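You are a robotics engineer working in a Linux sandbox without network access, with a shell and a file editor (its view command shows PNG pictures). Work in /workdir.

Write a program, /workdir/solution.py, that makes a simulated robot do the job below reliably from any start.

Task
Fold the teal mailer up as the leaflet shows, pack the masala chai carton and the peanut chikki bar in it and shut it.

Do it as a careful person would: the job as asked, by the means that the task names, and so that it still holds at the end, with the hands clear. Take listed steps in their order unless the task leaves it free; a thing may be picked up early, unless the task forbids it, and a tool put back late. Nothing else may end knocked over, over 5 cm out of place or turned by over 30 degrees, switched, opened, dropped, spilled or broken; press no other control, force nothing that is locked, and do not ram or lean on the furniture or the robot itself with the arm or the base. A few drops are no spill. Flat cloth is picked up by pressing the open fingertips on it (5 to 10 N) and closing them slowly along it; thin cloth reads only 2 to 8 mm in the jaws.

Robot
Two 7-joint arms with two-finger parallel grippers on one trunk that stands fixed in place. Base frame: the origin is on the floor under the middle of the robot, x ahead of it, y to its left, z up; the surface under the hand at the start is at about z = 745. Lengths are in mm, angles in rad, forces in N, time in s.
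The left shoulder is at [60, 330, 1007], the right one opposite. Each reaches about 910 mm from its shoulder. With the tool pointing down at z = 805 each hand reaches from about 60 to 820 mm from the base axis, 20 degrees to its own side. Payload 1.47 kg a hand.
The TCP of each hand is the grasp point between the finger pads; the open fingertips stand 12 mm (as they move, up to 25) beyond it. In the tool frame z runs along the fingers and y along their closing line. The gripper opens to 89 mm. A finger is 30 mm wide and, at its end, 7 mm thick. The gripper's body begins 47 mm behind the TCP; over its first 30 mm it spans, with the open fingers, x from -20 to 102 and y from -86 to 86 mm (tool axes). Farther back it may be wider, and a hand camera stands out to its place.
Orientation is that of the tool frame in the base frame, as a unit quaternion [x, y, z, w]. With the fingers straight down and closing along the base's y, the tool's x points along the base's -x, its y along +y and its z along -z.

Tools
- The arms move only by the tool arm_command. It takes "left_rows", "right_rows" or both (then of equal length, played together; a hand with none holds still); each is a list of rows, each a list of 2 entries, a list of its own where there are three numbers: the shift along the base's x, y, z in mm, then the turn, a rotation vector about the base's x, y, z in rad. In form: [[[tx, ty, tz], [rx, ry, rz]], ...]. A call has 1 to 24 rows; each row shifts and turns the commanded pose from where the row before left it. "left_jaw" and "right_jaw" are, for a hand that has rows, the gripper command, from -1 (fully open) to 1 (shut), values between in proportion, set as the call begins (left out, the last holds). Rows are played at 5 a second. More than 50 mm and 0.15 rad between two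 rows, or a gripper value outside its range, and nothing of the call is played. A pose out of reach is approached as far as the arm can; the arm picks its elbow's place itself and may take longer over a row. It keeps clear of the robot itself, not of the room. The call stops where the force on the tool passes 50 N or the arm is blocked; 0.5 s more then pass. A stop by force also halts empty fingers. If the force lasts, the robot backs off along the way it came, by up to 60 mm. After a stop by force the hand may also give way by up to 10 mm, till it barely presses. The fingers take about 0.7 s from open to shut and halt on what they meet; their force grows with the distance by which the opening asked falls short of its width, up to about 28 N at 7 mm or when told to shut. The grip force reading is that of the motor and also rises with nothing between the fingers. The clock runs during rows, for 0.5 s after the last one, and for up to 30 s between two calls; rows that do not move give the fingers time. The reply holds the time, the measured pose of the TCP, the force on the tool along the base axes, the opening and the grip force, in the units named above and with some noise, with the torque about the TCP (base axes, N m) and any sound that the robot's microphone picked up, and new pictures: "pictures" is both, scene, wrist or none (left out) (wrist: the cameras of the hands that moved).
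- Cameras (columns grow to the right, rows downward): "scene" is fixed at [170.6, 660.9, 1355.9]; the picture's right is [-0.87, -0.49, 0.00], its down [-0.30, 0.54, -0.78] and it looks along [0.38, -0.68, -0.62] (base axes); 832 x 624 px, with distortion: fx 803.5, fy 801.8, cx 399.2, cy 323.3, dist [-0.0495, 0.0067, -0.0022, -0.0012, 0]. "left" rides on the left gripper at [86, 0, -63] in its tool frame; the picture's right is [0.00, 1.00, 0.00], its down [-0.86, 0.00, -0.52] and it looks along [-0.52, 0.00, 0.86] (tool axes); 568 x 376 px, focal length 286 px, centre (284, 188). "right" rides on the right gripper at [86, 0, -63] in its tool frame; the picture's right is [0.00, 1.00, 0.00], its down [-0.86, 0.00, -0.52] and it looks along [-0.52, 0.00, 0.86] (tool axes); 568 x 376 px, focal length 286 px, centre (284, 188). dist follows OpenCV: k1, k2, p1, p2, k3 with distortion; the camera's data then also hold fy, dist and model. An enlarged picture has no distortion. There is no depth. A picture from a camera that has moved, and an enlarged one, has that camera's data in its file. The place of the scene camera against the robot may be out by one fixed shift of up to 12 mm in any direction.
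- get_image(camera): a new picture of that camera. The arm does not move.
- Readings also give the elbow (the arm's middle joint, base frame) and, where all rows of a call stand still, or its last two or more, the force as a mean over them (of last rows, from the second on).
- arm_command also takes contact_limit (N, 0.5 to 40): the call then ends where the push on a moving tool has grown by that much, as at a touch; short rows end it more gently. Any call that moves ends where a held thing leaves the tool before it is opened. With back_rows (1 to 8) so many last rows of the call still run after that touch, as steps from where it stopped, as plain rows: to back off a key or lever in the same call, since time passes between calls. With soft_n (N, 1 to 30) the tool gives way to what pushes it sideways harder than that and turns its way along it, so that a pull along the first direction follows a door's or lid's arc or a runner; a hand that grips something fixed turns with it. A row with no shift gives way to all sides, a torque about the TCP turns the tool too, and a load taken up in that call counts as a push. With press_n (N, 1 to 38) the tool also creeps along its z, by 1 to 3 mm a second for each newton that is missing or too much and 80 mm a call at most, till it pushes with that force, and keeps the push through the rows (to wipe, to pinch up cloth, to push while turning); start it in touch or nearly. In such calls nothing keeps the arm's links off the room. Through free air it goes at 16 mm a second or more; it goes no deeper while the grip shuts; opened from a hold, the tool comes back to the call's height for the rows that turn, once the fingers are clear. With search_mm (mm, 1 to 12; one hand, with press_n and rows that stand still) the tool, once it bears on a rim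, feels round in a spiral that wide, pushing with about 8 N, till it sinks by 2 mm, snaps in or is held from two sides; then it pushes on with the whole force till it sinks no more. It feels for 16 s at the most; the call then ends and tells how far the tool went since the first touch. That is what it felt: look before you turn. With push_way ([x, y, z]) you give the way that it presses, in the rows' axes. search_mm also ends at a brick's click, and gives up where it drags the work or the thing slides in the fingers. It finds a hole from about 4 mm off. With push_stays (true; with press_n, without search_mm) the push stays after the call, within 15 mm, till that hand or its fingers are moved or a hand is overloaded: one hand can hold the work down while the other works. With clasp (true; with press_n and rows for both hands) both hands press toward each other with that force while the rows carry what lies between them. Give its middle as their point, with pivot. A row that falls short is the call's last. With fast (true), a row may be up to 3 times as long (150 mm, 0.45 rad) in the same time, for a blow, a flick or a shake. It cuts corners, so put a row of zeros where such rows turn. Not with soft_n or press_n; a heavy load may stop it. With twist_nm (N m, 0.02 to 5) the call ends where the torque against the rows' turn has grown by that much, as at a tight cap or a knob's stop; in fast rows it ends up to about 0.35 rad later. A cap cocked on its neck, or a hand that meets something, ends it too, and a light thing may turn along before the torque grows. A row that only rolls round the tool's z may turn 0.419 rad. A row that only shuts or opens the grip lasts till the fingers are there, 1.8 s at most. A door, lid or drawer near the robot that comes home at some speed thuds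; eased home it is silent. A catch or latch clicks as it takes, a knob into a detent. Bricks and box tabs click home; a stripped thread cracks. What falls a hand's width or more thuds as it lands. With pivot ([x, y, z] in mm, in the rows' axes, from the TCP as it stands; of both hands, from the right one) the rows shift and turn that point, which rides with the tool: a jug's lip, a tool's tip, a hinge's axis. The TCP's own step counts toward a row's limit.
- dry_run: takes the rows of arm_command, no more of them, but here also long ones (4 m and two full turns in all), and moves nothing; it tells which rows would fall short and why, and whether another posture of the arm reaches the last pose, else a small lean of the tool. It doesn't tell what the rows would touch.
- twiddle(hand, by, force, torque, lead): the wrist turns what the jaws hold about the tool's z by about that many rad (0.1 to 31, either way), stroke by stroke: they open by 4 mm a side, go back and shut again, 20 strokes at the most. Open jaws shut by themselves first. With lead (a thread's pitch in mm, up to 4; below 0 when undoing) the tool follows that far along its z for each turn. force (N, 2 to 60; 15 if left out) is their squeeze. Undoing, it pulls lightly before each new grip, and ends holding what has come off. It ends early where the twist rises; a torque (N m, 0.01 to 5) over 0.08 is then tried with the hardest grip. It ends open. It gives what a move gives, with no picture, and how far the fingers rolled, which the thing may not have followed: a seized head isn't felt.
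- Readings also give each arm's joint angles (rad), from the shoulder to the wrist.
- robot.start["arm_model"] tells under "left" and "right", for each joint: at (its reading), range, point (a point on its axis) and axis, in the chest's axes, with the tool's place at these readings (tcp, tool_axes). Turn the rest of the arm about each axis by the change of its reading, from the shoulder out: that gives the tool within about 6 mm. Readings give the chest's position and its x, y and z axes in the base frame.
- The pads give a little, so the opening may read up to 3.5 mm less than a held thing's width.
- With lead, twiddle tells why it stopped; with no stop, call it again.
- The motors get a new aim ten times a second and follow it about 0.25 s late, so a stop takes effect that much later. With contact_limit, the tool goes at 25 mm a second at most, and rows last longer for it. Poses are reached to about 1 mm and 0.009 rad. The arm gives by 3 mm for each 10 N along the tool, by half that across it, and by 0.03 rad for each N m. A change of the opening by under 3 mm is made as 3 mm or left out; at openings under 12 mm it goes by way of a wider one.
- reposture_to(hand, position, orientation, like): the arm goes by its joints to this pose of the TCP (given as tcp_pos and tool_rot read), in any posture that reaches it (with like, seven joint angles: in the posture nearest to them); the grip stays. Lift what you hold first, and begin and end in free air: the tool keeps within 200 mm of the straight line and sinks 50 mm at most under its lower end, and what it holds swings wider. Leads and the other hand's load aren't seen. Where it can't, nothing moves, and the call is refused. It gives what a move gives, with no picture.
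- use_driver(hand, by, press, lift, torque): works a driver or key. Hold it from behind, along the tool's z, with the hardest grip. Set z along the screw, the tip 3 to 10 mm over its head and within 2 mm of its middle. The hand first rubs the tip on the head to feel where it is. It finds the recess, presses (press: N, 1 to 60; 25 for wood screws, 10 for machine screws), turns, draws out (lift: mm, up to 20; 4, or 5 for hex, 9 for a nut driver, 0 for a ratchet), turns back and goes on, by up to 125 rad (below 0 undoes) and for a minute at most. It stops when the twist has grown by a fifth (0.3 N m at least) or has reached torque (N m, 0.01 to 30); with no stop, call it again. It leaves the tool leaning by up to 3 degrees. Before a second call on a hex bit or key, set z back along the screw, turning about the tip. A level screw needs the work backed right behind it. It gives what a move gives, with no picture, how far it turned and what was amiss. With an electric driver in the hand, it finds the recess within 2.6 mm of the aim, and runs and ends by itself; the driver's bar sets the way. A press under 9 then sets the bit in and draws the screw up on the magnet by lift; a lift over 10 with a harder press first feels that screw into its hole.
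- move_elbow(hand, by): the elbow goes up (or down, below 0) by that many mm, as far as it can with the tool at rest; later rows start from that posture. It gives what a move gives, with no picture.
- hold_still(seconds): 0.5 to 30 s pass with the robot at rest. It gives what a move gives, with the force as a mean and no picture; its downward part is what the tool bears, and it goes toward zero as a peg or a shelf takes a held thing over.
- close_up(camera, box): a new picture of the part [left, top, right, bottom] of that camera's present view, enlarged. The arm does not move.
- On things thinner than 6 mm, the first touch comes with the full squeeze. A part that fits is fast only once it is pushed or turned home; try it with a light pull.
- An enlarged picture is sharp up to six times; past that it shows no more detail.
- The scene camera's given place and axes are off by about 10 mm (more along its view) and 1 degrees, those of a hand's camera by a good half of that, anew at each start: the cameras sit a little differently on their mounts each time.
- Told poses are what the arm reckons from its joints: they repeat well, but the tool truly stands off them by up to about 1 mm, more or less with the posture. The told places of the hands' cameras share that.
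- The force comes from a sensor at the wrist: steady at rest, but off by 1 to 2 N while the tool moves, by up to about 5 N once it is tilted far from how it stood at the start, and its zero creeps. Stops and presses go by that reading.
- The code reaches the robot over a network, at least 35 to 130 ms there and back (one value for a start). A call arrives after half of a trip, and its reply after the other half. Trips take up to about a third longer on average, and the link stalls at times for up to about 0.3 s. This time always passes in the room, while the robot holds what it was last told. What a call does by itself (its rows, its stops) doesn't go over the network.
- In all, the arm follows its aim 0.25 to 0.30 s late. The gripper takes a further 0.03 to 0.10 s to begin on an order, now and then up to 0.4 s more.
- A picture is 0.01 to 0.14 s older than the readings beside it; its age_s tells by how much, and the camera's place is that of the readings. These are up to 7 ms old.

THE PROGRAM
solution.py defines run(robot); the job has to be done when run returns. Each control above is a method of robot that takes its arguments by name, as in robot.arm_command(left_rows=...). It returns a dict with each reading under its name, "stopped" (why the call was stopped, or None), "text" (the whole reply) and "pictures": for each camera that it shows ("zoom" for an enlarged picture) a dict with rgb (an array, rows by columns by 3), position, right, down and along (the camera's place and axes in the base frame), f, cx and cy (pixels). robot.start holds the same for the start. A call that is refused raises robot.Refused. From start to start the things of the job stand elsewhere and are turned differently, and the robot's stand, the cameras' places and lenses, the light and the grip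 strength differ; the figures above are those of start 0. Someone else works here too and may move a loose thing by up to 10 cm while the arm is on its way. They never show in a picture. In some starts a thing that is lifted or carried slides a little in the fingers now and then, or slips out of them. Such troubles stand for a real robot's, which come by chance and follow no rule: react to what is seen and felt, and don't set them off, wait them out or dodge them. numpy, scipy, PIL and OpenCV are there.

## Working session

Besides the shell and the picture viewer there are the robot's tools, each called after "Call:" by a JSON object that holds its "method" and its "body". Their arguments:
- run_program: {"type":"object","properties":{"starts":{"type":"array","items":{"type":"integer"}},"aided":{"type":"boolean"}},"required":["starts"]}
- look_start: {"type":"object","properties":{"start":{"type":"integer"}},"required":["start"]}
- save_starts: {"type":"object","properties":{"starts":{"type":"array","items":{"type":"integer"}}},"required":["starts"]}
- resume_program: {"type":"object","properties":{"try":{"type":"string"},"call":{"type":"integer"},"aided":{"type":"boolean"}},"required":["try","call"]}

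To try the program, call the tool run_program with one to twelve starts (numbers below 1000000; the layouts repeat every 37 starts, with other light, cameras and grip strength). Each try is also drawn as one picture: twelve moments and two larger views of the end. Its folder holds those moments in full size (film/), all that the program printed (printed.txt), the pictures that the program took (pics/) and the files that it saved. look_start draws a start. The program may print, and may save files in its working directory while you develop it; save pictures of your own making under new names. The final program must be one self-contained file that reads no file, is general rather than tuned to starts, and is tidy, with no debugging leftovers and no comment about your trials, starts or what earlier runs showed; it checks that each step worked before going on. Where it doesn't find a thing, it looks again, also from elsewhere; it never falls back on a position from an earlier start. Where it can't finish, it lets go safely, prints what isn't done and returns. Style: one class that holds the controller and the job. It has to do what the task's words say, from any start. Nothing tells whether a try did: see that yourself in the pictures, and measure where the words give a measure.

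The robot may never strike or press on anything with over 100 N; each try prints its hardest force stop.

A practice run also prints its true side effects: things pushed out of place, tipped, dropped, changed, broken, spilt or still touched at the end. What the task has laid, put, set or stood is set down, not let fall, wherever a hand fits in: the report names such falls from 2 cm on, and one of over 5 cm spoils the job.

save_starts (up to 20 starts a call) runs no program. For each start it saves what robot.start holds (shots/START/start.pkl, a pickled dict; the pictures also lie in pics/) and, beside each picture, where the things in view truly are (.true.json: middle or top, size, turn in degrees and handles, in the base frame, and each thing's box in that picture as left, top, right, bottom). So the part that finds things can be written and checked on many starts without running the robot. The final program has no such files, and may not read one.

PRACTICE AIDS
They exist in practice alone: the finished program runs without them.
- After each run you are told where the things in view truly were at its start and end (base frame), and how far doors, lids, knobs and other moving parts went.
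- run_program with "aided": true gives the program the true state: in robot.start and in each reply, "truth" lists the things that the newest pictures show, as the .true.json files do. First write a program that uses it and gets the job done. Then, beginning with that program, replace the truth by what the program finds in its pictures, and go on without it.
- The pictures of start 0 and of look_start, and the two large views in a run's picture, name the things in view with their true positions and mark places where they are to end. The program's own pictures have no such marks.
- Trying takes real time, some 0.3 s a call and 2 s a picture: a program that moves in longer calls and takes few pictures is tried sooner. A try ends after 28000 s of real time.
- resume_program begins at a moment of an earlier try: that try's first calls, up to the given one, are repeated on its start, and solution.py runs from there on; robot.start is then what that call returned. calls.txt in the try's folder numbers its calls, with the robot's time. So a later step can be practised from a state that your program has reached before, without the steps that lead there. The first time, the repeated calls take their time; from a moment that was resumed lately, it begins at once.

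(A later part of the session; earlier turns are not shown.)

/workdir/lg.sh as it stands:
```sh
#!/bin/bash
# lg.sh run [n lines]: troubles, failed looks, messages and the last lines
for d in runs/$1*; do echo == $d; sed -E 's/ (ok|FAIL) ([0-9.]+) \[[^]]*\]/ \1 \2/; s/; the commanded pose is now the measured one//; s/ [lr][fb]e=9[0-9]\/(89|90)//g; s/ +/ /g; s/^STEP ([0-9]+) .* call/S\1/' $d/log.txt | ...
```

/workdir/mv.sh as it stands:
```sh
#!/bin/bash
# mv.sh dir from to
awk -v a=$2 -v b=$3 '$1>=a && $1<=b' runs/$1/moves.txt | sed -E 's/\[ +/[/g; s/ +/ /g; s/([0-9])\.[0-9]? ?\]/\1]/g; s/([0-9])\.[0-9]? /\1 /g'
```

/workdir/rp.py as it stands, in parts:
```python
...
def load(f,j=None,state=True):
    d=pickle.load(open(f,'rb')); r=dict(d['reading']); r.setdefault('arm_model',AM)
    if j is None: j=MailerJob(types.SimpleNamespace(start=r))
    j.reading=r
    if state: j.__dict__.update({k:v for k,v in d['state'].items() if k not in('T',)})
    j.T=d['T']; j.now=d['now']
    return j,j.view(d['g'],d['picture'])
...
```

Call:
{"method": "run_program", "body": {"starts": [3,5,21,14,27,6], "aided": true}}

```text
start 3: the program ran to its end; ended at 562 s after 290 calls; force stops 1, the hardest at 60 N; side effects: gift box front is still touched; picture: runs/065_start3/film.png
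truly, at the start (base frame, mm): teal mailer middle [430.0, 121.0, 746.0], turned -80.0 degrees; masala chai carton middle [429.0, 418.0, 755.0], turned -45.0 degrees; teal mailer inside top [434.0, 122.0, 748.0], turned -80.0 degrees; peanut chikki bar middle [511.0, -142.0, 753.0], turned 32.0 degrees; teal mailer right inner wall middle [463.0, -70.0, 746.0], turned to 0.0 degrees (shut 90.0, open 0.0); teal mailer right wall top middle [457.0, -36.0, 746.0], turned to 0.0 degrees (shut 90.0, open 0.0); teal mailer left inner wall middle [397.0, 313.0, 746.0], turned to 0.0 degrees (shut 90.0, open 0.0); teal mailer right outer wall middle [451.0, -2.0, 746.0], turned to -0.0 degrees (shut 90.0, open 0.0); teal mailer left wall top middle [403.0, 279.0, 746.0], turned to 0.0 degrees (shut 90.0, open 0.0); teal mailer left outer wall middle [409.0, 245.0, 746.0], turned to -0.0 degrees (shut 90.0, open 0.0); teal mailer left back ear middle [496.0, 249.0, 746.0], turned to 0.0 degrees (shut 90.0, open 0.0); teal mailer right front ear middle [364.0, -7.0, 746.0], turned to -0.0 degrees (shut 90.0, open 0.0); teal mailer right back ear middle [535.0, 23.0, 746.0], turned to 0.0 degrees (shut 90.0, open 0.0); teal mailer left front ear middle [325.0, 220.0, 746.0], turned to -0.0 degrees (shut 90.0, open 0.0); teal mailer left lid wing middle [584.0, 255.0, 746.0], turned to 0.0 degrees (shut 90.0, open 0.0); teal mailer back wall middle [517.0, 136.0, 746.0], turned to -0.0 degrees (shut 90.0, open 0.0)
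truly, at the end (base frame, mm): teal mailer middle [443.0, 122.0, 747.0], turned -75.0 degrees; masala chai carton middle [429.0, 418.0, 755.0], turned -45.0 degrees; teal mailer inside top [447.0, 123.0, 748.0], turned -75.0 degrees; peanut chikki bar middle [511.0, -142.0, 753.0], turned 32.0 degrees; teal mailer front wall middle [389.0, 107.0, 778.0], turned to 90.0 degrees (shut 90.0, open 0.0); teal mailer right inner wall middle [466.0, 39.0, 778.0], turned to 86.6 degrees (shut 90.0, open 0.0); teal mailer right wall top middle [467.0, 35.0, 809.0], turned to 92.8 degrees (shut 90.0, open 0.0); teal mailer right outer wall middle [468.0, 32.0, 778.0], turned to 89.6 degrees (shut 90.0, open 0.0); teal mailer back wall middle [498.0, 137.0, 778.0], turned to 89.7 degrees (shut 90.0, open 0.0); teal mailer right lid wing middle [525.0, 36.0, 865.0], turned to 1.3 degrees (shut 90.0, open 0.0); teal mailer lid middle [498.0, 137.0, 865.0], turned to 0.6 degrees (shut 90.0, open 0.0); teal mailer left front ear middle [389.0, 201.0, 777.0], turned to 89.5 degrees (shut 90.0, open 0.0); teal mailer left inner wall middle [420.0, 206.0, 778.0], turned to 86.4 degrees (shut 90.0, open 0.0); teal mailer left wall top middle [419.0, 209.0, 809.0], turned to 93.0 degrees (shut 90.0, open 0.0); teal mailer left outer wall middle [418.0, 212.0, 778.0], turned to 89.6 degrees (shut 90.0, open 0.0); teal mailer left lid wing middle [470.0, 239.0, 865.0], turned to -0.3 degrees (shut 90.0, open 0.0)
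truly, parts that move: teal mailer right inner wall turns from 90 (shut) to 0 (open) degrees: 0 at the start, 0 to 109.2 on the way, 86.6 at the end; teal mailer right wall top turns from 90 (shut) to 0 (open) degrees: 0 at the start, -0.3 to 99.3 on the way, 92.8 at the end; teal mailer left inner wall turns from 90 (shut) to 0 (open) degrees: 0 at the start, 0 to 108.8 on the way, 86.4 at the end; teal mailer right outer wall turns from 90 (shut) to 0 (open) degrees: -0 at the start, -0 to 90.5 on the way, 89.6 at the end; teal mailer left wall top turns from 90 (shut) to 0 (open) degrees: 0 at the start, 0 to 99.2 on the way, 93 at the end; teal mailer left outer wall turns from 90 (shut) to 0 (open) degrees: -0 at the start, -1.1 to 90.5 on the way, 89.6 at the end; teal mailer left back ear turns from 90 (shut) to 0 (open) degrees: 0 at the start, -48.6 to 164.2 on the way, 89.5 at the end; teal mailer right front ear turns from 90 (shut) to 0 (open) degrees: -0 at the start, -24.2 to 162.3 on the way, 89.5 at the end
Trouble in rolling the left side wall: the arm was stopped (stopped in row 3 (left hand): the force on the tool passed its limit at 60 N (the readings are from after the stop); the commanded pose is now the measured one).
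Trouble in rolling the left side wall: the tabs did not click in.
Trouble in rolling the left side wall: the tabs did not click in.
Trouble in rolling the left side wall: the tabs did not click in.
stopped at step 10

start 5: the program ran to its end; ended at 633 s after 325 calls; force stops 0; side effects: none; picture: runs/065_start5/film.png
truly, at the start (base frame, mm): teal mailer middle [576.0, 81.0, 746.0], turned -2.0 degrees; masala chai carton middle [397.0, 399.0, 755.0], turned 147.0 degrees; teal mailer inside top [576.0, 85.0, 748.0], turned -2.0 degrees; peanut chikki bar middle [741.0, -54.0, 753.0], turned -80.0 degrees; teal mailer left lid wing middle [476.0, 259.0, 746.0], turned to 0.0 degrees (shut 90.0, open 0.0); teal mailer left front ear middle [459.0, -2.0, 746.0], turned to -0.0 degrees (shut 90.0, open 0.0); teal mailer tuck flap middle [584.0, 338.0, 746.0], turned to -0.0 degrees (shut 90.0, open 0.0); teal mailer front wall middle [573.0, -6.0, 746.0], turned to 0.0 degrees (shut 90.0, open 0.0); teal mailer lid middle [581.0, 256.0, 746.0], turned to -0.0 degrees (shut 90.0, open 0.0); teal mailer left back ear middle [464.0, 171.0, 746.0], turned to 0.0 degrees (shut 90.0, open 0.0); teal mailer left outer wall middle [451.0, 85.0, 746.0], turned to -0.0 degrees (shut 90.0, open 0.0); teal mailer left wall top middle [416.0, 86.0, 746.0], turned to -0.0 degrees (shut 90.0, open 0.0); teal mailer left inner wall middle [382.0, 87.0, 746.0], turned to 0.0 degrees (shut 90.0, open 0.0); teal mailer back wall middle [579.0, 170.0, 746.0], turned to -0.0 degrees (shut 90.0, open 0.0); steel gathiya die middle [594.0, -342.0, 767.0], turned 11.0 degrees; teal mailer right front ear middle [688.0, -9.0, 746.0], turned to -0.0 degrees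 (shut 90.0, open 0.0)
truly, at the end (base frame, mm): teal mailer middle [475.0, 12.0, 746.0], turned -84.0 degrees; teal mailer right wall top middle [484.0, -78.0, 809.0], turned to 92.9 degrees (shut 90.0, open 0.0); teal mailer right lid wing middle [484.0, -67.0, 784.0], turned to 97.7 degrees (shut 90.0, open 0.0); teal mailer right outer wall middle [484.0, -81.0, 778.0], turned to 89.6 degrees (shut 90.0, open 0.0); teal mailer right inner wall middle [484.0, -74.0, 778.0], turned to 86.5 degrees (shut 90.0, open 0.0); teal mailer lid middle [476.0, 12.0, 807.0], turned to 91.5 degrees (shut 90.0, open 0.0); teal mailer front wall middle [418.0, 6.0, 778.0], turned to 89.5 degrees (shut 90.0, open 0.0); teal mailer tuck flap middle [421.0, 6.0, 777.0], turned to 88.1 degrees (shut 90.0, open 0.0); teal mailer back wall middle [531.0, 17.0, 778.0], turned to 90.9 degrees (shut 90.0, open 0.0); teal mailer left wall top middle [466.0, 101.0, 809.0], turned to 92.9 degrees (shut 90.0, open 0.0); teal mailer left lid wing middle [468.0, 91.0, 784.0], turned to 95.1 degrees (shut 90.0, open 0.0); teal mailer left inner wall middle [466.0, 98.0, 778.0], turned to 86.4 degrees (shut 90.0, open 0.0); teal mailer left outer wall middle [466.0, 105.0, 778.0], turned to 89.6 degrees (shut 90.0, open 0.0); steel gathiya die middle [594.0, -342.0, 767.0], turned 11.0 degrees; die rest middle [639.0, -333.0, 755.0], turned -79.0 degrees; brass sev die middle [684.0, -324.0, 767.0], turned 11.0 degrees
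truly, parts that move: teal mailer left lid wing turns from 90 (shut) to 0 (open) degrees: 0 at the start, -1.1 to 164.2 on the way, 95.1 at the end; teal mailer left front ear turns from 90 (shut) to 0 (open) degrees: -0 at the start, -25.3 to 161.9 on the way, 89.5 at the end; teal mailer tuck flap turns from 90 (shut) to 0 (open) degrees: -0 at the start, -0.2 to 116.7 on the way, 88.1 at the end; teal mailer front wall turns from 90 (shut) to 0 (open) degrees: 0 at the start, 0 to 145.6 on the way, 89.5 at the end; teal mailer lid turns from 90 (shut) to 0 (open) degrees: -0 at the start, -6.9 to 91.5 on the way, 91.5 at the end; teal mailer left back ear turns from 90 (shut) to 0 (open) degrees: 0 at the start, -51.7 to 148.5 on the way, 89.5 at the end; teal mailer left outer wall turns from 90 (shut) to 0 (open) degrees: -0 at the start, -0 to 90.5 on the way, 89.6 at the end; teal mailer left wall top turns from 90 (shut) to 0 (open) degrees: -0 at the start, -0 to 99.6 on the way, 92.9 at the end
Trouble in packing the peanut chikki bar: the peanut chikki bar is not in the fingers.
The mailer is folded, packed and shut.

start 21: the program ran to its end; ended at 691 s after 342 calls; force stops 0; side effects: none; picture: runs/065_start21/film.png
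truly, at the start (base frame, mm): teal mailer middle [548.0, 174.0, 746.0], turned -65.0 degrees; masala chai carton middle [781.0, 437.0, 755.0], turned -151.0 degrees; teal mailer inside top [552.0, 176.0, 748.0], turned -65.0 degrees; peanut chikki bar middle [543.0, -177.0, 753.0], turned 159.0 degrees; teal mailer left inner wall middle [467.0, 351.0, 746.0], turned to 0.0 degrees (shut 90.0, open 0.0); teal mailer left wall top middle [482.0, 319.0, 746.0], turned to 0.0 degrees (shut 90.0, open 0.0); teal mailer left outer wall middle [496.0, 288.0, 746.0], turned to -0.0 degrees (shut 90.0, open 0.0); teal mailer left front ear middle [422.0, 243.0, 746.0], turned to -0.0 degrees (shut 90.0, open 0.0); teal mailer left back ear middle [579.0, 315.0, 746.0], turned to 0.0 degrees (shut 90.0, open 0.0); teal mailer right front ear middle [517.0, 33.0, 746.0], turned to -0.0 degrees (shut 90.0, open 0.0); teal mailer left lid wing middle [663.0, 342.0, 746.0], turned to 0.0 degrees (shut 90.0, open 0.0); teal mailer front wall middle [468.0, 138.0, 746.0], turned to 0.0 degrees (shut 90.0, open 0.0); teal mailer back wall middle [628.0, 211.0, 746.0], turned to -0.0 degrees (shut 90.0, open 0.0); teal mailer right wall top middle [615.0, 29.0, 746.0], turned to 0.0 degrees (shut 90.0, open 0.0); teal mailer right inner wall middle [629.0, -3.0, 746.0], turned to 0.0 degrees (shut 90.0, open 0.0); teal mailer right outer wall middle [600.0, 60.0, 746.0], turned to -0.0 degrees (shut 90.0, open 0.0)
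truly, at the end (base frame, mm): teal mailer middle [541.0, 13.0, 746.0], turned -93.0 degrees; teal mailer right wall top middle [536.0, -77.0, 809.0], turned to 93.5 degrees (shut 90.0, open 0.0); teal mailer right lid wing middle [537.0, -66.0, 784.0], turned to 96.1 degrees (shut 90.0, open 0.0); teal mailer right outer wall middle [535.0, -80.0, 778.0], turned to 89.6 degrees (shut 90.0, open 0.0); teal mailer right inner wall middle [536.0, -73.0, 778.0], turned to 85.8 degrees (shut 90.0, open 0.0); teal mailer lid middle [541.0, 13.0, 807.0], turned to 91.5 degrees (shut 90.0, open 0.0); teal mailer front wall middle [484.0, 16.0, 778.0], turned to 89.5 degrees (shut 90.0, open 0.0); teal mailer tuck flap middle [487.0, 16.0, 777.0], turned to 88.1 degrees (shut 90.0, open 0.0); teal mailer back wall middle [597.0, 10.0, 778.0], turned to 90.9 degrees (shut 90.0, open 0.0); teal mailer left wall top middle [546.0, 103.0, 809.0], turned to 93.1 degrees (shut 90.0, open 0.0); teal mailer left lid wing middle [547.0, 93.0, 784.0], turned to 94.4 degrees (shut 90.0, open 0.0); teal mailer left inner wall middle [546.0, 99.0, 778.0], turned to 86.2 degrees (shut 90.0, open 0.0); teal mailer left outer wall middle [546.0, 107.0, 778.0], turned to 89.6 degrees (shut 90.0, open 0.0); steel gathiya die middle [640.0, -349.0, 767.0], turned 8.0 degrees; die rest middle [686.0, -342.0, 755.0], turned -82.0 degrees; brass sev die middle [731.0, -336.0, 767.0], turned 8.0 degrees
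truly, parts that move: teal mailer left inner wall turns from 90 (shut) to 0 (open) degrees: 0 at the start, 0 to 108.8 on the way, 86.2 at the end; teal mailer left wall top turns from 90 (shut) to 0 (open) degrees: 0 at the start, 0 to 99.4 on the way, 93.1 at the end; teal mailer left outer wall turns from 90 (shut) to 0 (open) degrees: -0 at the start, -0 to 90.4 on the way, 89.6 at the end; teal mailer left front ear turns from 90 (shut) to 0 (open) degrees: -0 at the start, -27.9 to 159.7 on the way, 89.5 at the end; teal mailer left back ear turns from 90 (shut) to 0 (open) degrees: 0 at the start, -40.7 to 147.7 on the way, 89.5 at the end; teal mailer right front ear turns from 90 (shut) to 0 (open) degrees: -0 at the start, -27.9 to 162.1 on the way, 90.1 at the end; teal mailer left lid wing turns from 90 (shut) to 0 (open) degrees: 0 at the start, 0 to 162.8 on the way, 94.4 at the end; teal mailer front wall turns from 90 (shut) to 0 (open) degrees: 0 at the start, 0 to 147 on the way, 89.5 at the end
Trouble in rolling the left side wall: the inner wall does not go down.
The mailer is folded, packed and shut.

start 14: the program ran to its end; ended at 606 s after 310 calls; force stops 0; side effects: none; picture: runs/065_start14/film.png
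truly, at the start (base frame, mm): teal mailer middle [626.0, -206.0, 746.0], turned -16.0 degrees; masala chai carton middle [604.0, 148.0, 755.0], turned 115.0 degrees; teal mailer inside top [627.0, -202.0, 748.0], turned -16.0 degrees; peanut chikki bar middle [512.0, -489.0, 753.0], turned 11.0 degrees; teal mailer left lid wing middle [573.0, -9.0, 746.0], turned to 0.0 degrees (shut 90.0, open 0.0); teal mailer left back ear middle [539.0, -91.0, 746.0], turned to 0.0 degrees (shut 90.0, open 0.0); teal mailer left inner wall middle [439.0, -152.0, 746.0], turned to -0.0 degrees (shut 90.0, open 0.0); teal mailer left wall top middle [472.0, -162.0, 746.0], turned to -0.0 degrees (shut 90.0, open 0.0); teal mailer left outer wall middle [506.0, -171.0, 746.0], turned to -0.0 degrees (shut 90.0, open 0.0); teal mailer lid middle [674.0, -38.0, 746.0], turned to -0.0 degrees (shut 90.0, open 0.0); teal mailer tuck flap middle [697.0, 41.0, 746.0], turned to -0.0 degrees (shut 90.0, open 0.0); teal mailer back wall middle [650.0, -121.0, 746.0], turned to -0.0 degrees (shut 90.0, open 0.0); teal mailer left front ear middle [491.0, -257.0, 746.0], turned to -0.0 degrees (shut 90.0, open 0.0); steel gathiya die middle [455.0, -641.0, 767.0], turned -13.0 degrees; teal mailer front wall middle [601.0, -290.0, 746.0], turned to 0.0 degrees (shut 90.0, open 0.0); die rest middle [500.0, -651.0, 755.0], turned -103.0 degrees
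truly, at the end (base frame, mm): teal mailer middle [523.0, -125.0, 746.0], turned -99.0 degrees; masala chai carton middle [526.0, -100.0, 758.0], turned 81.0 degrees; teal mailer inside top [527.0, -126.0, 748.0], turned -99.0 degrees; peanut chikki bar middle [521.0, -159.0, 756.0], turned 81.0 degrees; teal mailer left wall top middle [537.0, -36.0, 809.0], turned to 93.0 degrees (shut 90.0, open 0.0); teal mailer left lid wing middle [536.0, -45.0, 784.0], turned to 93.2 degrees (shut 90.0, open 0.0); teal mailer left outer wall middle [537.0, -33.0, 778.0], turned to 89.6 degrees (shut 90.0, open 0.0); teal mailer left inner wall middle [536.0, -40.0, 778.0], turned to 86.3 degrees (shut 90.0, open 0.0); teal mailer lid middle [523.0, -125.0, 807.0], turned to 91.5 degrees (shut 90.0, open 0.0); teal mailer front wall middle [467.0, -116.0, 778.0], turned to 89.5 degrees (shut 90.0, open 0.0); teal mailer tuck flap middle [470.0, -117.0, 777.0], turned to 88.1 degrees (shut 90.0, open 0.0); teal mailer back wall middle [578.0, -134.0, 778.0], turned to 90.9 degrees (shut 90.0, open 0.0); teal mailer right wall top middle [509.0, -214.0, 809.0], turned to 93.0 degrees (shut 90.0, open 0.0); teal mailer right lid wing middle [512.0, -204.0, 784.0], turned to 95.2 degrees (shut 90.0, open 0.0); teal mailer right inner wall middle [509.0, -210.0, 778.0], turned to 86.4 degrees (shut 90.0, open 0.0); teal mailer right front ear middle [477.0, -209.0, 777.0], turned to 89.5 degrees (shut 90.0, open 0.0)
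truly, parts that move: teal mailer left lid wing turns from 90 (shut) to 0 (open) degrees: 0 at the start, -0.1 to 163.2 on the way, 93.2 at the end; teal mailer left back ear turns from 90 (shut) to 0 (open) degrees: 0 at the start, -49.3 to 161.6 on the way, 89.5 at the end; teal mailer left inner wall turns from 90 (shut) to 0 (open) degrees: -0 at the start, -0 to 109.3 on the way, 86.3 at the end; teal mailer left wall top turns from 90 (shut) to 0 (open) degrees: -0 at the start, -0.3 to 99.3 on the way, 93 at the end; teal mailer left outer wall turns from 90 (shut) to 0 (open) degrees: -0 at the start, -0.4 to 90.5 on the way, 89.6 at the end; teal mailer lid turns from 90 (shut) to 0 (open) degrees: -0 at the start, -6.4 to 91.5 on the way, 91.5 at the end; teal mailer tuck flap turns from 90 (shut) to 0 (open) degrees: -0 at the start, -0.2 to 116.5 on the way, 88.1 at the end; teal mailer back wall turns from 90 (shut) to 0 (open) degrees: -0 at the start, -0 to 153.7 on the way, 90.9 at the end
The mailer is folded, packed and shut.

start 27: the program ran to its end; ended at 676 s after 361 calls; force stops 0; side effects: none; picture: runs/065_start27/film.png
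truly, at the start (base frame, mm): teal mailer middle [482.0, 11.0, 746.0], turned 58.0 degrees; masala chai carton middle [401.0, 319.0, 755.0], turned -142.0 degrees; teal mailer inside top [478.0, 13.0, 748.0], turned 58.0 degrees; peanut chikki bar middle [687.0, -219.0, 753.0], turned 49.0 degrees; teal mailer right inner wall middle [583.0, 176.0, 746.0], turned to 0.0 degrees (shut 90.0, open 0.0); teal mailer right wall top middle [565.0, 147.0, 746.0], turned to 0.0 degrees (shut 90.0, open 0.0); teal mailer right back ear middle [468.0, 154.0, 746.0], turned to 0.0 degrees (shut 90.0, open 0.0); teal mailer right outer wall middle [547.0, 117.0, 746.0], turned to -0.0 degrees (shut 90.0, open 0.0); gram flour dough middle [571.0, -671.0, 781.0], turned 13.0 degrees; teal mailer right lid wing middle [388.0, 192.0, 746.0], turned to 0.0 degrees (shut 90.0, open 0.0); teal mailer right front ear middle [616.0, 63.0, 746.0], turned to -0.0 degrees (shut 90.0, open 0.0); press piston middle [528.0, -569.0, 760.0], turned 13.0 degrees; press cap middle [483.0, -481.0, 793.0], turned 13.0 degrees; dough saucer middle [571.0, -671.0, 749.0], turned 13.0 degrees; teal mailer back wall middle [406.0, 57.0, 746.0], turned to -0.0 degrees (shut 90.0, open 0.0); leaflet middle [802.0, 156.0, 878.0], turned -84.0 degrees
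truly, at the end (base frame, mm): teal mailer right wall top middle [461.0, -68.0, 809.0], turned to 92.9 degrees (shut 90.0, open 0.0); teal mailer right lid wing middle [460.0, -57.0, 784.0], turned to 97.0 degrees (shut 90.0, open 0.0); teal mailer right outer wall middle [462.0, -71.0, 778.0], turned to 89.6 degrees (shut 90.0, open 0.0); teal mailer right inner wall middle [461.0, -64.0, 778.0], turned to 86.4 degrees (shut 90.0, open 0.0); teal mailer lid middle [443.0, 20.0, 807.0], turned to 91.5 degrees (shut 90.0, open 0.0); teal mailer front wall middle [387.0, 8.0, 778.0], turned to 89.5 degrees (shut 90.0, open 0.0); teal mailer tuck flap middle [390.0, 9.0, 777.0], turned to 88.1 degrees (shut 90.0, open 0.0); teal mailer back wall middle [497.0, 32.0, 778.0], turned to 90.9 degrees (shut 90.0, open 0.0); teal mailer left wall top middle [423.0, 108.0, 809.0], turned to 92.9 degrees (shut 90.0, open 0.0); teal mailer left lid wing middle [426.0, 99.0, 784.0], turned to 92.9 degrees (shut 90.0, open 0.0); teal mailer left inner wall middle [424.0, 104.0, 778.0], turned to 86.5 degrees (shut 90.0, open 0.0); teal mailer left outer wall middle [422.0, 111.0, 778.0], turned to 89.6 degrees (shut 90.0, open 0.0); die rest middle [576.0, -373.0, 755.0], turned -77.0 degrees; brass sev die middle [621.0, -363.0, 767.0], turned 13.0 degrees; press cap middle [483.0, -481.0, 793.0], turned 13.0 degrees; leaflet middle [804.0, 157.0, 878.0], turned -84.0 degrees
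truly, parts that move: teal mailer right inner wall turns from 90 (shut) to 0 (open) degrees: 0 at the start, 0 to 108.8 on the way, 86.4 at the end; teal mailer right wall top turns from 90 (shut) to 0 (open) degrees: 0 at the start, -0.3 to 98.9 on the way, 92.9 at the end; teal mailer right back ear turns from 90 (shut) to 0 (open) degrees: 0 at the start, -44.5 to 162.9 on the way, 89.5 at the end; teal mailer right outer wall turns from 90 (shut) to 0 (open) degrees: -0 at the start, -0.1 to 90.5 on the way, 89.6 at the end; teal mailer right lid wing turns from 90 (shut) to 0 (open) degrees: 0 at the start, -0.1 to 167.6 on the way, 97 at the end; teal mailer right front ear turns from 90 (shut) to 0 (open) degrees: -0 at the start, -26.8 to 163.2 on the way, 90 at the end; teal mailer back wall turns from 90 (shut) to 0 (open) degrees: -0 at the start, -0 to 152.4 on the way, 90.9 at the end; teal mailer lid turns from 90 (shut) to 0 (open) degrees: -0 at the start, -6.8 to 91.5 on the way, 91.5 at the end
Trouble in creasing the back wall: the back wall did not rise.
The mailer is folded, packed and shut.

start 6: the program ran to its end; ended at 610 s after 312 calls; force stops 0; side effects: none; picture: runs/065_start6/film.png
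truly, at the start (base frame, mm): teal mailer middle [558.0, -160.0, 746.0], turned -173.0 degrees; masala chai carton middle [577.0, 68.0, 755.0], turned 52.0 degrees; teal mailer inside top [558.0, -164.0, 748.0], turned -173.0 degrees; peanut chikki bar middle [512.0, -495.0, 753.0], turned 137.0 degrees; teal mailer front wall middle [547.0, -73.0, 746.0], turned to 0.0 degrees (shut 90.0, open 0.0); teal mailer left front ear middle [661.0, -60.0, 746.0], turned to -0.0 degrees (shut 90.0, open 0.0); teal mailer right front ear middle [433.0, -89.0, 746.0], turned to -0.0 degrees (shut 90.0, open 0.0); teal mailer left outer wall middle [682.0, -145.0, 746.0], turned to -0.0 degrees (shut 90.0, open 0.0); teal mailer right lid wing middle [475.0, -347.0, 746.0], turned to 0.0 degrees (shut 90.0, open 0.0); teal mailer right back ear middle [455.0, -260.0, 746.0], turned to 0.0 degrees (shut 90.0, open 0.0); teal mailer left wall top middle [717.0, -140.0, 746.0], turned to 0.0 degrees (shut 90.0, open 0.0); teal mailer right outer wall middle [434.0, -176.0, 746.0], turned to -0.0 degrees (shut 90.0, open 0.0); teal mailer left inner wall middle [751.0, -136.0, 746.0], turned to 0.0 degrees (shut 90.0, open 0.0); teal mailer right wall top middle [399.0, -180.0, 746.0], turned to -0.0 degrees (shut 90.0, open 0.0); teal mailer right inner wall middle [365.0, -184.0, 746.0], turned to -0.0 degrees (shut 90.0, open 0.0); teal mailer lid middle [580.0, -333.0, 746.0], turned to -0.0 degrees (shut 90.0, open 0.0)
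truly, at the end (base frame, mm): teal mailer middle [464.0, -148.0, 746.0], turned -94.0 degrees; masala chai carton middle [463.0, -119.0, 758.0], turned -94.0 degrees; teal mailer inside top [468.0, -148.0, 748.0], turned -94.0 degrees; peanut chikki bar middle [462.0, -182.0, 756.0], turned -93.0 degrees; teal mailer left wall top middle [470.0, -58.0, 809.0], turned to 93.7 degrees (shut 90.0, open 0.0); teal mailer left lid wing middle [471.0, -69.0, 784.0], turned to 95.9 degrees (shut 90.0, open 0.0); teal mailer left outer wall middle [471.0, -55.0, 778.0], turned to 89.6 degrees (shut 90.0, open 0.0); teal mailer left inner wall middle [470.0, -62.0, 778.0], turned to 85.6 degrees (shut 90.0, open 0.0); teal mailer lid middle [465.0, -148.0, 807.0], turned to 91.5 degrees (shut 90.0, open 0.0); teal mailer front wall middle [407.0, -144.0, 778.0], turned to 89.5 degrees (shut 90.0, open 0.0); teal mailer tuck flap middle [410.0, -144.0, 777.0], turned to 88.1 degrees (shut 90.0, open 0.0); teal mailer back wall middle [520.0, -152.0, 778.0], turned to 90.9 degrees (shut 90.0, open 0.0); teal mailer right wall top middle [458.0, -238.0, 809.0], turned to 93.0 degrees (shut 90.0, open 0.0); teal mailer right lid wing middle [460.0, -227.0, 784.0], turned to 96.2 degrees (shut 90.0, open 0.0); teal mailer right inner wall middle [458.0, -234.0, 778.0], turned to 86.4 degrees (shut 90.0, open 0.0); teal mailer right front ear middle [426.0, -236.0, 777.0], turned to 89.5 degrees (shut 90.0, open 0.0)
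truly, parts that move: teal mailer front wall turns from 90 (shut) to 0 (open) degrees: 0 at the start, 0 to 145.7 on the way, 89.5 at the end; teal mailer left front ear turns from 90 (shut) to 0 (open) degrees: -0 at the start, -25.6 to 163 on the way, 89.5 at the end; teal mailer right front ear turns from 90 (shut) to 0 (open) degrees: -0 at the start, -25.6 to 163.6 on the way, 89.5 at the end; teal mailer left outer wall turns from 90 (shut) to 0 (open) degrees: -0 at the start, -0.8 to 90.5 on the way, 89.6 at the end; teal mailer right lid wing turns from 90 (shut) to 0 (open) degrees: 0 at the start, 0 to 166.3 on the way, 96.2 at the end; teal mailer right back ear turns from 90 (shut) to 0 (open) degrees: 0 at the start, -49.5 to 151.4 on the way, 89.5 at the end; teal mailer left wall top turns from 90 (shut) to 0 (open) degrees: 0 at the start, 0 to 99.2 on the way, 93.7 at the end; teal mailer right outer wall turns from 90 (shut) to 0 (open) degrees: -0 at the start, -0 to 90.5 on the way, 89.6 at the end
The mailer is folded, packed and shut.
```

```bash
cd /workdir && ./lg.sh 065 2
```

```text
== runs/065_start14
S17  look 302 r ok 0.90 [ 522.3 -123.5 261. ] err [1.3 0.9 0. 0. ] F=93/90 B=90/90 lid=72/72 flap=106/102
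S17  look 308 r ok 0.98 [ 522.4 -124.3 260.8] err [0.6 0.7 0.2 0. ] F=93/90 B=92/91 lid=92/92 flap=88/88
== runs/065_start21
S10 TROUBLE 171 the inner wall does not go down
S11  look 234 r FAIL 0.31 [517.7 94.2 272.3] err [77.7 10.1 -4.3 0. ] F=89/90 B=90/90 lw=0/99
S17  look 334 l ok 0.95 [541.9 12. 266.5] err [-0.9 -0.9 0.5 0. ] F=97/90 B=90/90 lid=73/73 flap=110/101 lO=85/90
S17  look 340 l ok 0.99 [542.1 11.9 266.7] err [-1.1 -1.2 0.3 0. ] F=97/90 B=92/91 lid=91/92 flap=88/88
== runs/065_start27
S3 TROUBLE 82 the back wall did not rise
S3  look 95 r FAIL 0.57 [429. 19.9 -76.9] err [ 1.3 1.7 -0.1 14. ] F=80/84 B=0/14
S3  look 95 r FAIL 0.57 [429.6 20.8 -77.2] err [ 2. 0.9 0.2 14. ] F=80/84 B=0/14
S17  look 353 l ok 0.82 [442.8 19.7 -77.7] err [-0.5 -0.7 -0.3 0. ] F=98/90 B=90/90 lid=72/72 flap=110/102
S17  look 359 l ok 0.98 [442.9 20.2 -77.5] err [ 0. -0.9 -0.5 0. ] F=98/90 B=92/91 lid=91/92 flap=88/88
== runs/065_start3
S10  ! 186 ['stopped in row 3 (left hand): the force on the tool passed its limit at 60 N (the readings are from after the stop)']
S10 TROUBLE 186 the arm was stopped (stopped in row 3 (left hand): the force on the tool passed its limit at 60 N (the readings are from after the stop))
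S10 TROUBLE 221 the tabs did not click in
S10 TROUBLE 255 the tabs did not click in
S10  look 289 l ok 0.81 [443. 122.3 285.4] err [ 0.3 -0.1 -0.4 0. ] F=94/90 B=91/90 lO=92/90
S10 TROUBLE 289 the tabs did not click in
== runs/065_start5
S12 TROUBLE 227 the peanut chikki bar is not in the fingers
S17  look 317 l ok 0.92 [476.4 11.5 -84.2] err [ 0.3 -1.4 0.2 0. ] F=97/90 B=90/90 lid=69/69 flap=116/102
S17  look 323 l ok 0.99 [476.7 11.8 -84. ] err [ 0.6 -1.7 0. 0. ] F=97/90 B=92/91 lid=91/92 flap=88/88
== runs/065_start6
S17  look 304 r ok 0.95 [ 464.9 -147.4 265.7] err [ 0.7 -0.9 0.3 0. ] F=93/90 B=90/90 lid=74/74 flap=103/101 lfe=96/91
S17  look 310 r ok 0.97 [ 465. -147. 265.7] err [ 1.1 -1. 0.3 0. ] F=93/90 B=92/91 lid=91/92 flap=88/88 lfe=96/91
```

```bash
cd /workdir && ./mv.sh 065_start3 171 188; grep -n "!" runs/065_start3/log.txt | cut -c1-100; grep "look 17\|look 19" runs/065_start3/log.txt | cut -c1-170; echo; ./mv.sh 065_start21 159 172; grep "look 1[5-8]" runs/065_start21/log.txt | cut -c1-170
```

```text
171 338 raise_side 993 r[45 -55 23] F[0 0 0] w2 l[199 -2 42] F[-0 -0 -0] w0.0
172 340 raise_side 995 r[45 -56 23] F[0 0 0] w2 l[128 -2 108] F[-0 0 -0] w0.0
173 342 raise_side 997 r[45 -56 23] F[0 0 0] w2 l[145 -2 99] F[-0 0 0] w46.4
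174 345 raise_side 998 r[44 -56 23] F[-0 0 -0] w2 l[75 -2 64] F[-0 -0 1] w46.4
175 346 raise_side 1000 r[45 -56 23] F[0 0 -0] w2 l[73 -2 39] F[0 0 2] w46.4
176 348 lock_side 1007 r[44 -56 23] F[-0 0 -0] w2 l[76 -2 28] F[0 0 1] w37.6
177 349 lock_side 1007 r[44 -56 23] F[-1 0 -0] w2 l[80 -2 16] F[1 -0 0] w32.0
178 351 lock_side 1007 r[44 -56 23] F[-0 -0 -0] w2 l[80 -2 8] F[0 0 0] w32.0
179 353 lock_side 1007 r[43 -56 23] F[-3 0 -1] w3 l[85 -2 9] F[2 -0 3] w22.0
180 355 lock_side 1007 r[44 -56 23] F[-2 0 -1] w3 l[90 -2 10] F[1 -0 2] w9.2
181 357 lock_side 1011 r[45 -56 23] F[0 0 0] w2 l[90 -2 8] F[-0 0 -0] w16.0
182 359 lock_side 1012 r[45 -56 23] F[-0 0 0] w3 l[90 22 25] F[-0 -0 -0] w16.0
183 360 lock_side 1013 r[45 -56 23] F[0 0 0] w2 l[89 21 17] F[-0 -2 7] w16.0
184 362 lock_side 1014 r[44 -56 23] F[-0 0 -0] w2 l[89 21 17] F[-0 -1 2] w9.5
185 364 lock_side 1015 r[44 -56 23] F[-0 1 -0] w2 l[89 21 16] F[-0 -4 14] w16.4
186 365 lock_side 1016 r[45 -55 23] F[-1 0 -0] w2 l[88 20 14] F[-0 -2 13] w16.4
188 367 let_go 1258 r[45 -55 23] F[-1 0 0] w2 l[88 19 14] F[0 0 2] w28.4
34:   ! 152 ['heard: click, click']
39:   ! 183 ['heard: click, click']
40:   ! 186 ['stopped in row 3 (left hand): the force on the tool passed its limit at 60 N (the read
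 look 194 l ok 0.93 [0.4 0.4 0.2] [443.5 125.4 286.1] err [ 0.2 -0.6 -0.1  0. ] F=93/90 B=91/89 rbe=96/90 lO=87/nan
 look 199 r ok 0.89 [0.3 0.4 0.2] [443.1 124.5 285.7] err [-0.5  0.1  0.3  0. ] F=93/nan B=90/nan rbe=96/90 lO=90/90

159 321 pinch 820 r[45 -58 23] F[0 -0 0] w40 l[137 -67 234] F[-0 -0 0] w0.0
160 322 pinch 823 r[45 -56 23] F[-0 -0 0] w3 l[137 -67 234] F[-0 -0 -0] w0.0
162 325 raise_side 991 r[45 -57 23] F[0 -0 0] w2 l[235 -2 139] F[-0 -0 0] w0.0
163 326 raise_side 992 r[50 -56 32] F[-0 -0 -0] w2 l[237 -2 28] F[0 0 0] w0.0
164 330 raise_side 993 r[45 -57 23] F[1 0 0] w2 l[199 -2 42] F[-0 -0 -0] w0.0
165 332 raise_side 995 r[45 -57 23] F[0 -0 0] w2 l[127 -2 108] F[-0 0 -0] w0.0
166 333 raise_side 997 r[45 -57 23] F[1 -0 0] w2 l[145 -2 99] F[-0 0 -0] w46.1
167 336 raise_side 998 r[46 -57 23] F[2 -0 -0] w3 l[74 -1 67] F[-0 0 4] w49.6
168 338 raise_side 1000 r[45 -57 23] F[3 -1 1] w2 l[73 -2 40] F[-3 0 4] w48.3
169 340 lock_side 1007 r[46 -57 23] F[3 -0 -0] w2 l[76 -1 34] F[-4 -0 11] w42.9
170 342 lock_side 1007 r[46 -57 23] F[3 -0 0] w2 l[81 -0 22] F[-6 -1 11] w38.1
171 343 lock_side 1007 r[47 -56 23] F[3 -0 0] w2 l[80 0 22] F[-2 -0 2] w37.1
 look 153 r ok 0.90 [0.4 0.4 0.4] [516.8  98.  273. ] err [-0.  -0.8  0.   0. ] F=91/90 B=89/88 rfe=96/90 rO=91/nan lbe=91/84 lw=0/54
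 look 158 r ok 0.85 [0.4 0.4 0.3] [516.4  98.1 272.9] err [ 0.1 -0.5  0.1  0. ] F=91/90 B=90/nan rfe=96/90 rbe=95/90 lbe=90/84 lO=-1/nan lw=0/54
 look 161 l ok 0.75 [0.4 0.4 0.2] [517.6  98.4 272.6] err [ 1.4 -0.7  0.4  0. ] F=91/90 B=90/88 rfe=96/90 rbe=95/90 lbe=90/84 lO=0/nan lw=0/54
 look 179 l ok 0.66 [0.7 0.5 0.2] [518.3  96.5 272.8] err [-0.5 -0.3 -0.8  0. ] F=94/90 B=86/87 rfe=96/90 lO=129/nan lw=0/92
 look 184 r ok 0.88 [0.3 0.4 0.3] [517.5  96.6 271.9] err [-0.3  0.5  0.1  0. ] F=94/nan B=86/nan rfe=96/90 lO=90/84 lT=0/84 lw=0/92
 look 187 l ok 0.70 [0.5 0.5 0.4] [518.6  98.5 270.8] err [ 1.5 -0.6  1.2  0. ] F=94/90 B=86/87 rfe=96/90 lO=86/84 lT=0/84
```

```bash
cd /workdir && ./mv.sh 065_start21 226 246; grep "look 2[234]\|sight" runs/065_start21/log.txt | cut -c1-170; echo; ./mv.sh 065_start5 220 228;  grep "sight" runs/065_start5/log.txt | sed -E 's/\[\[.*\]\]//'
```

```text
227 452 carry 1170 r[134 -65 235] F[0 -0 0] w0 l[330 116 96] F[0 0 -0] w51.2
229 454 carry 1170 r[134 -65 235] F[0 -0 0] w0 l[244 -10 95] F[-0 -0 -0] w51.2
231 459 carry 1170 r[134 -65 235] F[0 -0 0] w0 l[240 0 95] F[0 -0 -0] w51.2
233 461 carry 1170 r[134 -65 235] F[0 -0 0] w0 l[24 0 95] F[-0 0 -0] w51.2
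235 463 carry 1170 r[63 -71 235] F[0 -0 0] w0 l[99 -19 247] F[0 0 -0] w51.2
236 464 carry 1170 r[63 -71 235] F[0 -0 0] w0 l[150 -25 249] F[0 -0 -0] w51.2
237 465 park 743 r[137 -67 234] F[0 -0 0] w0 l[149 -24 250] F[0 -0 0] w51.2
239 468 carry 1170 r[133 -67 234] F[0 0 0] w0 l[24 -24 250] F[0 -0 -0] w51.2
241 470 carry 1170 r[134 -67 234] F[0 -0 0] w0 l[24 -24 111] F[0 -0 -0] w51.2
243 471 carry 1170 r[134 -67 234] F[0 -0 0] w0 l[23 -1 96] F[0 0 0] w51.2
245 475 carry 1170 r[134 -67 234] F[0 -0 0] w0 l[24 -1 28] F[0 0 -0] w51.2
246 478 carry 1170 r[134 -67 234] F[0 -0 0] w0 l[24 -1 15] F[0 -0 0] w50.9
 sight 221 [781.  436.5  29.3] [[0.39, 781.0, 437.0, 29.0], [0.39, 781.0, 436.0, 29.0], [0.37, 781.0, 437.0, 29.0]] ([781.0, 437.0, 755.0], 29.0, 0)
 look 226 r ok 0.86 [0.3 0.4 0.3] [517.6  94.2 272.3] err [-0.7  0.4  0.7  0. ] F=89/90 B=90/89 rfe=96/90 lw=0/88
 look 228 r ok 0.85 [0.3 0.4 0.3] [517.6  94.5 272.2] err [-0.4  0.4  0.8  0. ] F=89/90 B=90/nan rfe=96/90 lw=0/88
 look 230 r ok 0.86 [0.3 0.4 0.3] [517.7  94.4 272.3] err [-0.6  0.3  0.7  0. ] F=89/90 B=90/nan rfe=96/90 lw=0/88
 look 232 r ok 0.86 [0.4 0.4 0.3] [517.7  94.2 272.3] err [-0.8  0.3  0.7  0. ] F=89/nan B=90/89 rfe=96/90 lw=0/88
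 look 234 r FAIL 0.31 [ 1.4 30.   0.7] [517.7  94.2 272.3] err [77.7 10.1 -4.3  0. ] F=89/90 B=90/90 lw=0/99
 look 234 r ok 0.85 [0.3 0.8 0.3] [531.3  17.7 267.7] err [ 0.7 -0.2  0.3  0. ] F=88/90 B=91/90 lw=0/99
 look 238 r ok 0.82 [0.3 0.4 0.3] [531.2  14.1 267.6] err [-0.9 -0.3  0.4  0. ] F=89/90 B=91/nan rfe=96/90 lw=0/88
 look 240 r ok 0.81 [0.3 0.4 0.3] [531.1  14.4 267.6] err [-0.6 -0.1  0.4  0. ] F=89/90 B=91/nan rfe=96/90 lw=0/88
 look 242 r ok 0.82 [0.3 0.5 0.3] [531.1  14.4 267.6] err [-0.6 -0.1  0.4  0. ] F=89/90 B=91/90 rfe=96/90 lw=0/88
 look 244 r ok 0.81 [0.3 0.5 0.3] [530.9  14.6 267.5] err [-0.4  0.   0.5  0. ] F=89/90 B=91/90 lw=0/88
 sight 249 [534.3  40.2  87.7] [[0.36, 534.0, 40.0, 88.0], [0.35, 534.0, 40.0, 88.0], [0.35, 534.0, 40.0, 87.0]] ([531.0, 40.0, 758.0], 88.0, 0)
 sight 257 [ 542.8 -178.2  158.8] [[0.37, 543.0, -178.0, 159.0], [0.37, 543.0, -178.0, 159.0], [0.36, 543.0, -179.0, 158.0]] ([543.0, -177.0, 753.0], 159.0, 0)
 sight 276 [527.2 -22.   86.7] [[0.37, 527.0, -22.0, 87.0], [0.37, 527.0, -22.0, 87.0], [0.37, 527.0, -22.0, 87.0]] ([527.0, -22.0, 756.0], 87.0, 0)

221 408 hover 1145 r[120 -10 260] F[-0 -0 0] w66 l[135 -67 235] F[0 -0 -0] w0.0
222 412 repose 329 r[89 269 264] F[-0 -0 -0] w66 l[135 -67 235] F[0 0 0] w0.0
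223 414 hover 1148 r[89 270 115] F[-0 -0 0] w66 l[135 -67 235] F[0 0 0] w0.0
225 416 pick 1161 r[89 269 43] F[-0 -0 0] w66 l[135 -67 235] F[0 -0 0] w0.0
226 419 pick 1163 r[89 269 13] F[-0 -0 0] w66 l[135 -67 235] F[0 -0 0] w0.0
227 421 pick 1165 r[89 270 9] F[-0 -0 0] w37 l[135 -67 235] F[0 0 0] w0.0
 sight 203 [396.9 399.5 147.3]  ([397.0, 399.0, 755.0], 147.0, 0)
 sight 217 [461.6  34.6  95.8]  ([459.0, 33.0, 758.0], 96.0, 0)
 sight 224 [740.9 -53.4 100.6]  ([741.0, -54.0, 753.0], 100.0, 0)
 sight 239 [ 771.4 -131.5   87.1]  ([771.0, -133.0, 753.0], 87.0, 0)
 sight 242 [ 771.6 -131.9   86.9]  ([771.0, -133.0, 753.0], 87.0, 0)
 sight 260 [469.8 -23.3  94.9]  ([469.0, -23.0, 756.0], 95.0, 0)
```

```bash
cd /workdir && grep -B3 -m1 "lw=0/54" runs/065_start21/log.txt | sed -E 's/\[[^]]*\] err//' | cut -c1-170; ./mv.sh 065_start21 72 84;  for s in 3 5 6 14 21 27; do echo $s $(python3 -c "
import pickle;print(pickle.load(open('runs/065_start$s/s09.pkl','rb'))['hands'])") $(awk '/^STEP [5-9] /{print p} {p=$0}' runs/065_start$s/log.txt | grep -oE " (B|[lr][fb]e)=[0-9]+/[0-9a-z]+" | tr -d '\n'); done;  ./mv.sh 065_start27 60 82; grep "look [6-9][0-9] " runs/065_start27/log.txt | cut -c1-150
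```

```text
STEP 7 folding in the right back ear call 94 t 173.7
 look 97 l ok 0.79 [0.4 0.9 0.2]  [-1.3 -0.8  0.1  0. ] F=82/79 B=71/72 rbe=-17/-17 lbe=91/84
 look 103 r ok 0.85 [0.3 0.4 0.2]  [-0.6  0.2  0.7  0. ] F=82/78 B=72/72 rbe=-8/-17 lbe=91/84 lw=0/63
 look 110 r ok 0.86 [0.3 0.3 0.2]  [-1.8  0.5 -0.3  0. ] F=82/78 B=79/80 rbe=91/92 lbe=91/84 lw=0/54
73 130 release 836 r[179 2 69] F[-0 -0 0] w0 l[138 -70 234] F[0 -0 0] w0.0
74 132 park 743 r[175 9 235] F[-0 -0 0] w0 l[138 -70 234] F[0 -0 -0] w0.0
75 134 repose 329 r[175 10 235] F[-0 -0 0] w0 l[138 -70 234] F[0 -0 -0] w0.0
77 137 hold 797 r[24 -8 13] F[-0 -0 0] w0 l[139 -69 235] F[0 0 -0] w0.0
78 139 hold 799 r[24 -10 9] F[1 -5 31] w0 l[139 -69 235] F[0 0 -0] w0.0
80 143 fold_ear 935 r[25 -12 9] F[1 -4 31] w0 l[130 100 30] F[0 -0 0] w0.0
81 148 fold_ear 937 r[28 -9 8] F[3 -1 30] w0 l[56 30 9] F[-1 -2 0] w0.0
82 152 fold_ear 937 r[28 -9 8] F[3 -1 30] w0 l[56 30 9] F[-0 -1 -0] w0.0
83 154 fold_ear 938 r[28 -9 8] F[3 -1 30] w0 l[149 -5 86] F[0 -0 -0] w0.0
84 155 park 743 r[28 -9 8] F[3 -1 30] w0 l[136 -66 235] F[0 -0 -0] w0.0
3 (1, -1) B=92/90 B=82/81 lbe=96/94 B=83/82 lfe=93/93 B=82/81 rbe=93/93 B=82/81 rfe=93/93
5 (-1, -1) B=93/91 B=78/77 lbe=93/84 B=77/77 lfe=93/93 lbe=93/84 B=82/82 rbe=91/93 lbe=93/84 B=82/82 rfe=93/93 lbe=93/84
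6 (1, 1) B=92/90 B=77/76 rbe=87/86 B=77/76 rfe=96/94 B=82/82 lbe=91/92 B=84/84 lfe=96/94
14 (1, 1) B=92/90 B=84/83 rbe=91/91 B=85/84 rfe=93/92 B=83/81 lbe=93/92 B=84/82 lfe=93/93
21 (-1, -1) B=90/89 B=75/72 lbe=91/84 B=71/72 lfe=93/91 lbe=91/84 B=79/80 rbe=91/92 lbe=91/84 B=80/80 rfe=96/93 lbe=91/84
27 (1, -1) B=90/90 B=81/80 lbe=93/91 B=81/80 lfe=96/94 B=82/81 rbe=93/93 B=82/81 rfe=93/93
60 96 park 743 r[155 85 234] F[-0 -0 0] w0 l[27 29 3] F[-1 -0 21] w0.0
62 98 release 836 r[155 83 235] F[-0 -0 -0] w0 l[50 28 78] F[-1 0 -0] w0.0
63 100 hold 797 r[155 83 235] F[0 -0 0] w0 l[70 86 4] F[-5 -0 13] w0.0
64 102 hold 799 r[155 83 235] F[-0 -0 0] w0 l[70 86 3] F[-6 -3 26] w0.0
65 103 park 743 r[144 89 234] F[-0 -0 0] w0 l[70 86 3] F[-6 -3 26] w0.0
67 108 pinch 820 r[44 -59 22] F[-0 -1 0] w40 l[73 84 3] F[-6 -2 26] w0.0
68 109 pinch 823 r[44 -56 22] F[-0 -1 -0] w2 l[73 84 3] F[-5 -3 26] w0.0
69 115 crease_back 881 r[46 13 113] F[3 -4 -1] w3 l[72 85 4] F[-4 -1 24] w0.0
70 116 crease_back 881 r[46 13 113] F[3 -4 -1] w3 l[72 85 4] F[-4 -1 25] w0.0
71 117 crease_back 882 r[45 -32 78] F[2 -0 -0] w2 l[72 85 3] F[-4 0 22] w0.0
72 118 release 836 r[44 -33 78] F[0 -1 -0] w2 l[93 83 77] F[-1 0 -0] w0.0
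73 120 crease_back 885 r[44 -33 78] F[-0 -1 0] w2 l[209 35 105] F[-1 0 -0] w0.0
74 122 crease_back 887 r[44 -55 33] F[-0 -1 1] w2 l[219 -24 104] F[-1 0 -0] w0.0
75 123 crease_back 888 r[44 -56 23] F[0 -1 0] w3 l[219 -24 104] F[-1 0 -0] w0.0
76 125 hold 797 r[44 -56 23] F[-0 -1 0] w2 l[158 10 9] F[-1 0 -0] w0.0
77 127 hold 799 r[44 -56 23] F[-0 -0 -0] w2 l[159 8 3] F[-2 -3 32] w0.0
78 128 release 830 r[44 -57 23] F[0 -1 -0] w30 l[159 8 3] F[-2 -2 32] w0.0
79 130 release 831 r[82 -56 88] F[0 -1 0] w30 l[159 8 3] F[-1 -2 32] w0.0
80 132 park 743 r[136 -67 235] F[-1 -0 0] w0 l[159 8 3] F[-3 -3 34] w0.0
81 134 repose 329 r[136 -67 235] F[-0 -0 0] w0 l[159 8 3] F[-2 -3 32] w0.0
 look 61 r ok 1.00 [0.3 0.3 0.1] [367.2  15.8 -76.7] err [-0.2 -0.1 -0.3  0. ] F=88/84 B=0/0
 look 66 r ok 1.00 [0.3 0.3 0.1] [369.5  13.4 -76.7] err [-0.4  0.6 -0.3  0. ] F=88/84 B=0/0
 look 82 r ok 0.90 [0.2 0.4 0.1] [429.8  17.1 -76.6] err [-0.8  0.4 -0.4  0. ] F=88/84 B=13/14
 look 88 r ok 0.69 [0.3 0.5 0.1] [429.8  21.2 -76.8] err [ 2.4  0.7 -0.2 13. ] F=95/84 B=0/14
 look 92 l ok 0.63 [0.4 0.4 0.1] [429.   19.9 -76.9] err [ 1.3  1.7 -0.1 13. ] F=80/nan B=0/nan
 look 95 r FAIL 0.57 [0.4 0.5 0.2] [429.   19.9 -76.9] err [ 1.3  1.7 -0.1 14. ] F=80/84 B=0/14
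 look 95 r FAIL 0.57 [0.4 0.5 0.2] [429.6  20.8 -77.2] err [ 2.   0.9  0.2 14. ] F=80/84 B=0/14
 look 97 r ok 0.77 [0.3 0.4 0.1] [430.2  19.1 -76.7] err [ 0.3  0.8 -0.3 14. ] F=99/84 B=0/14
```

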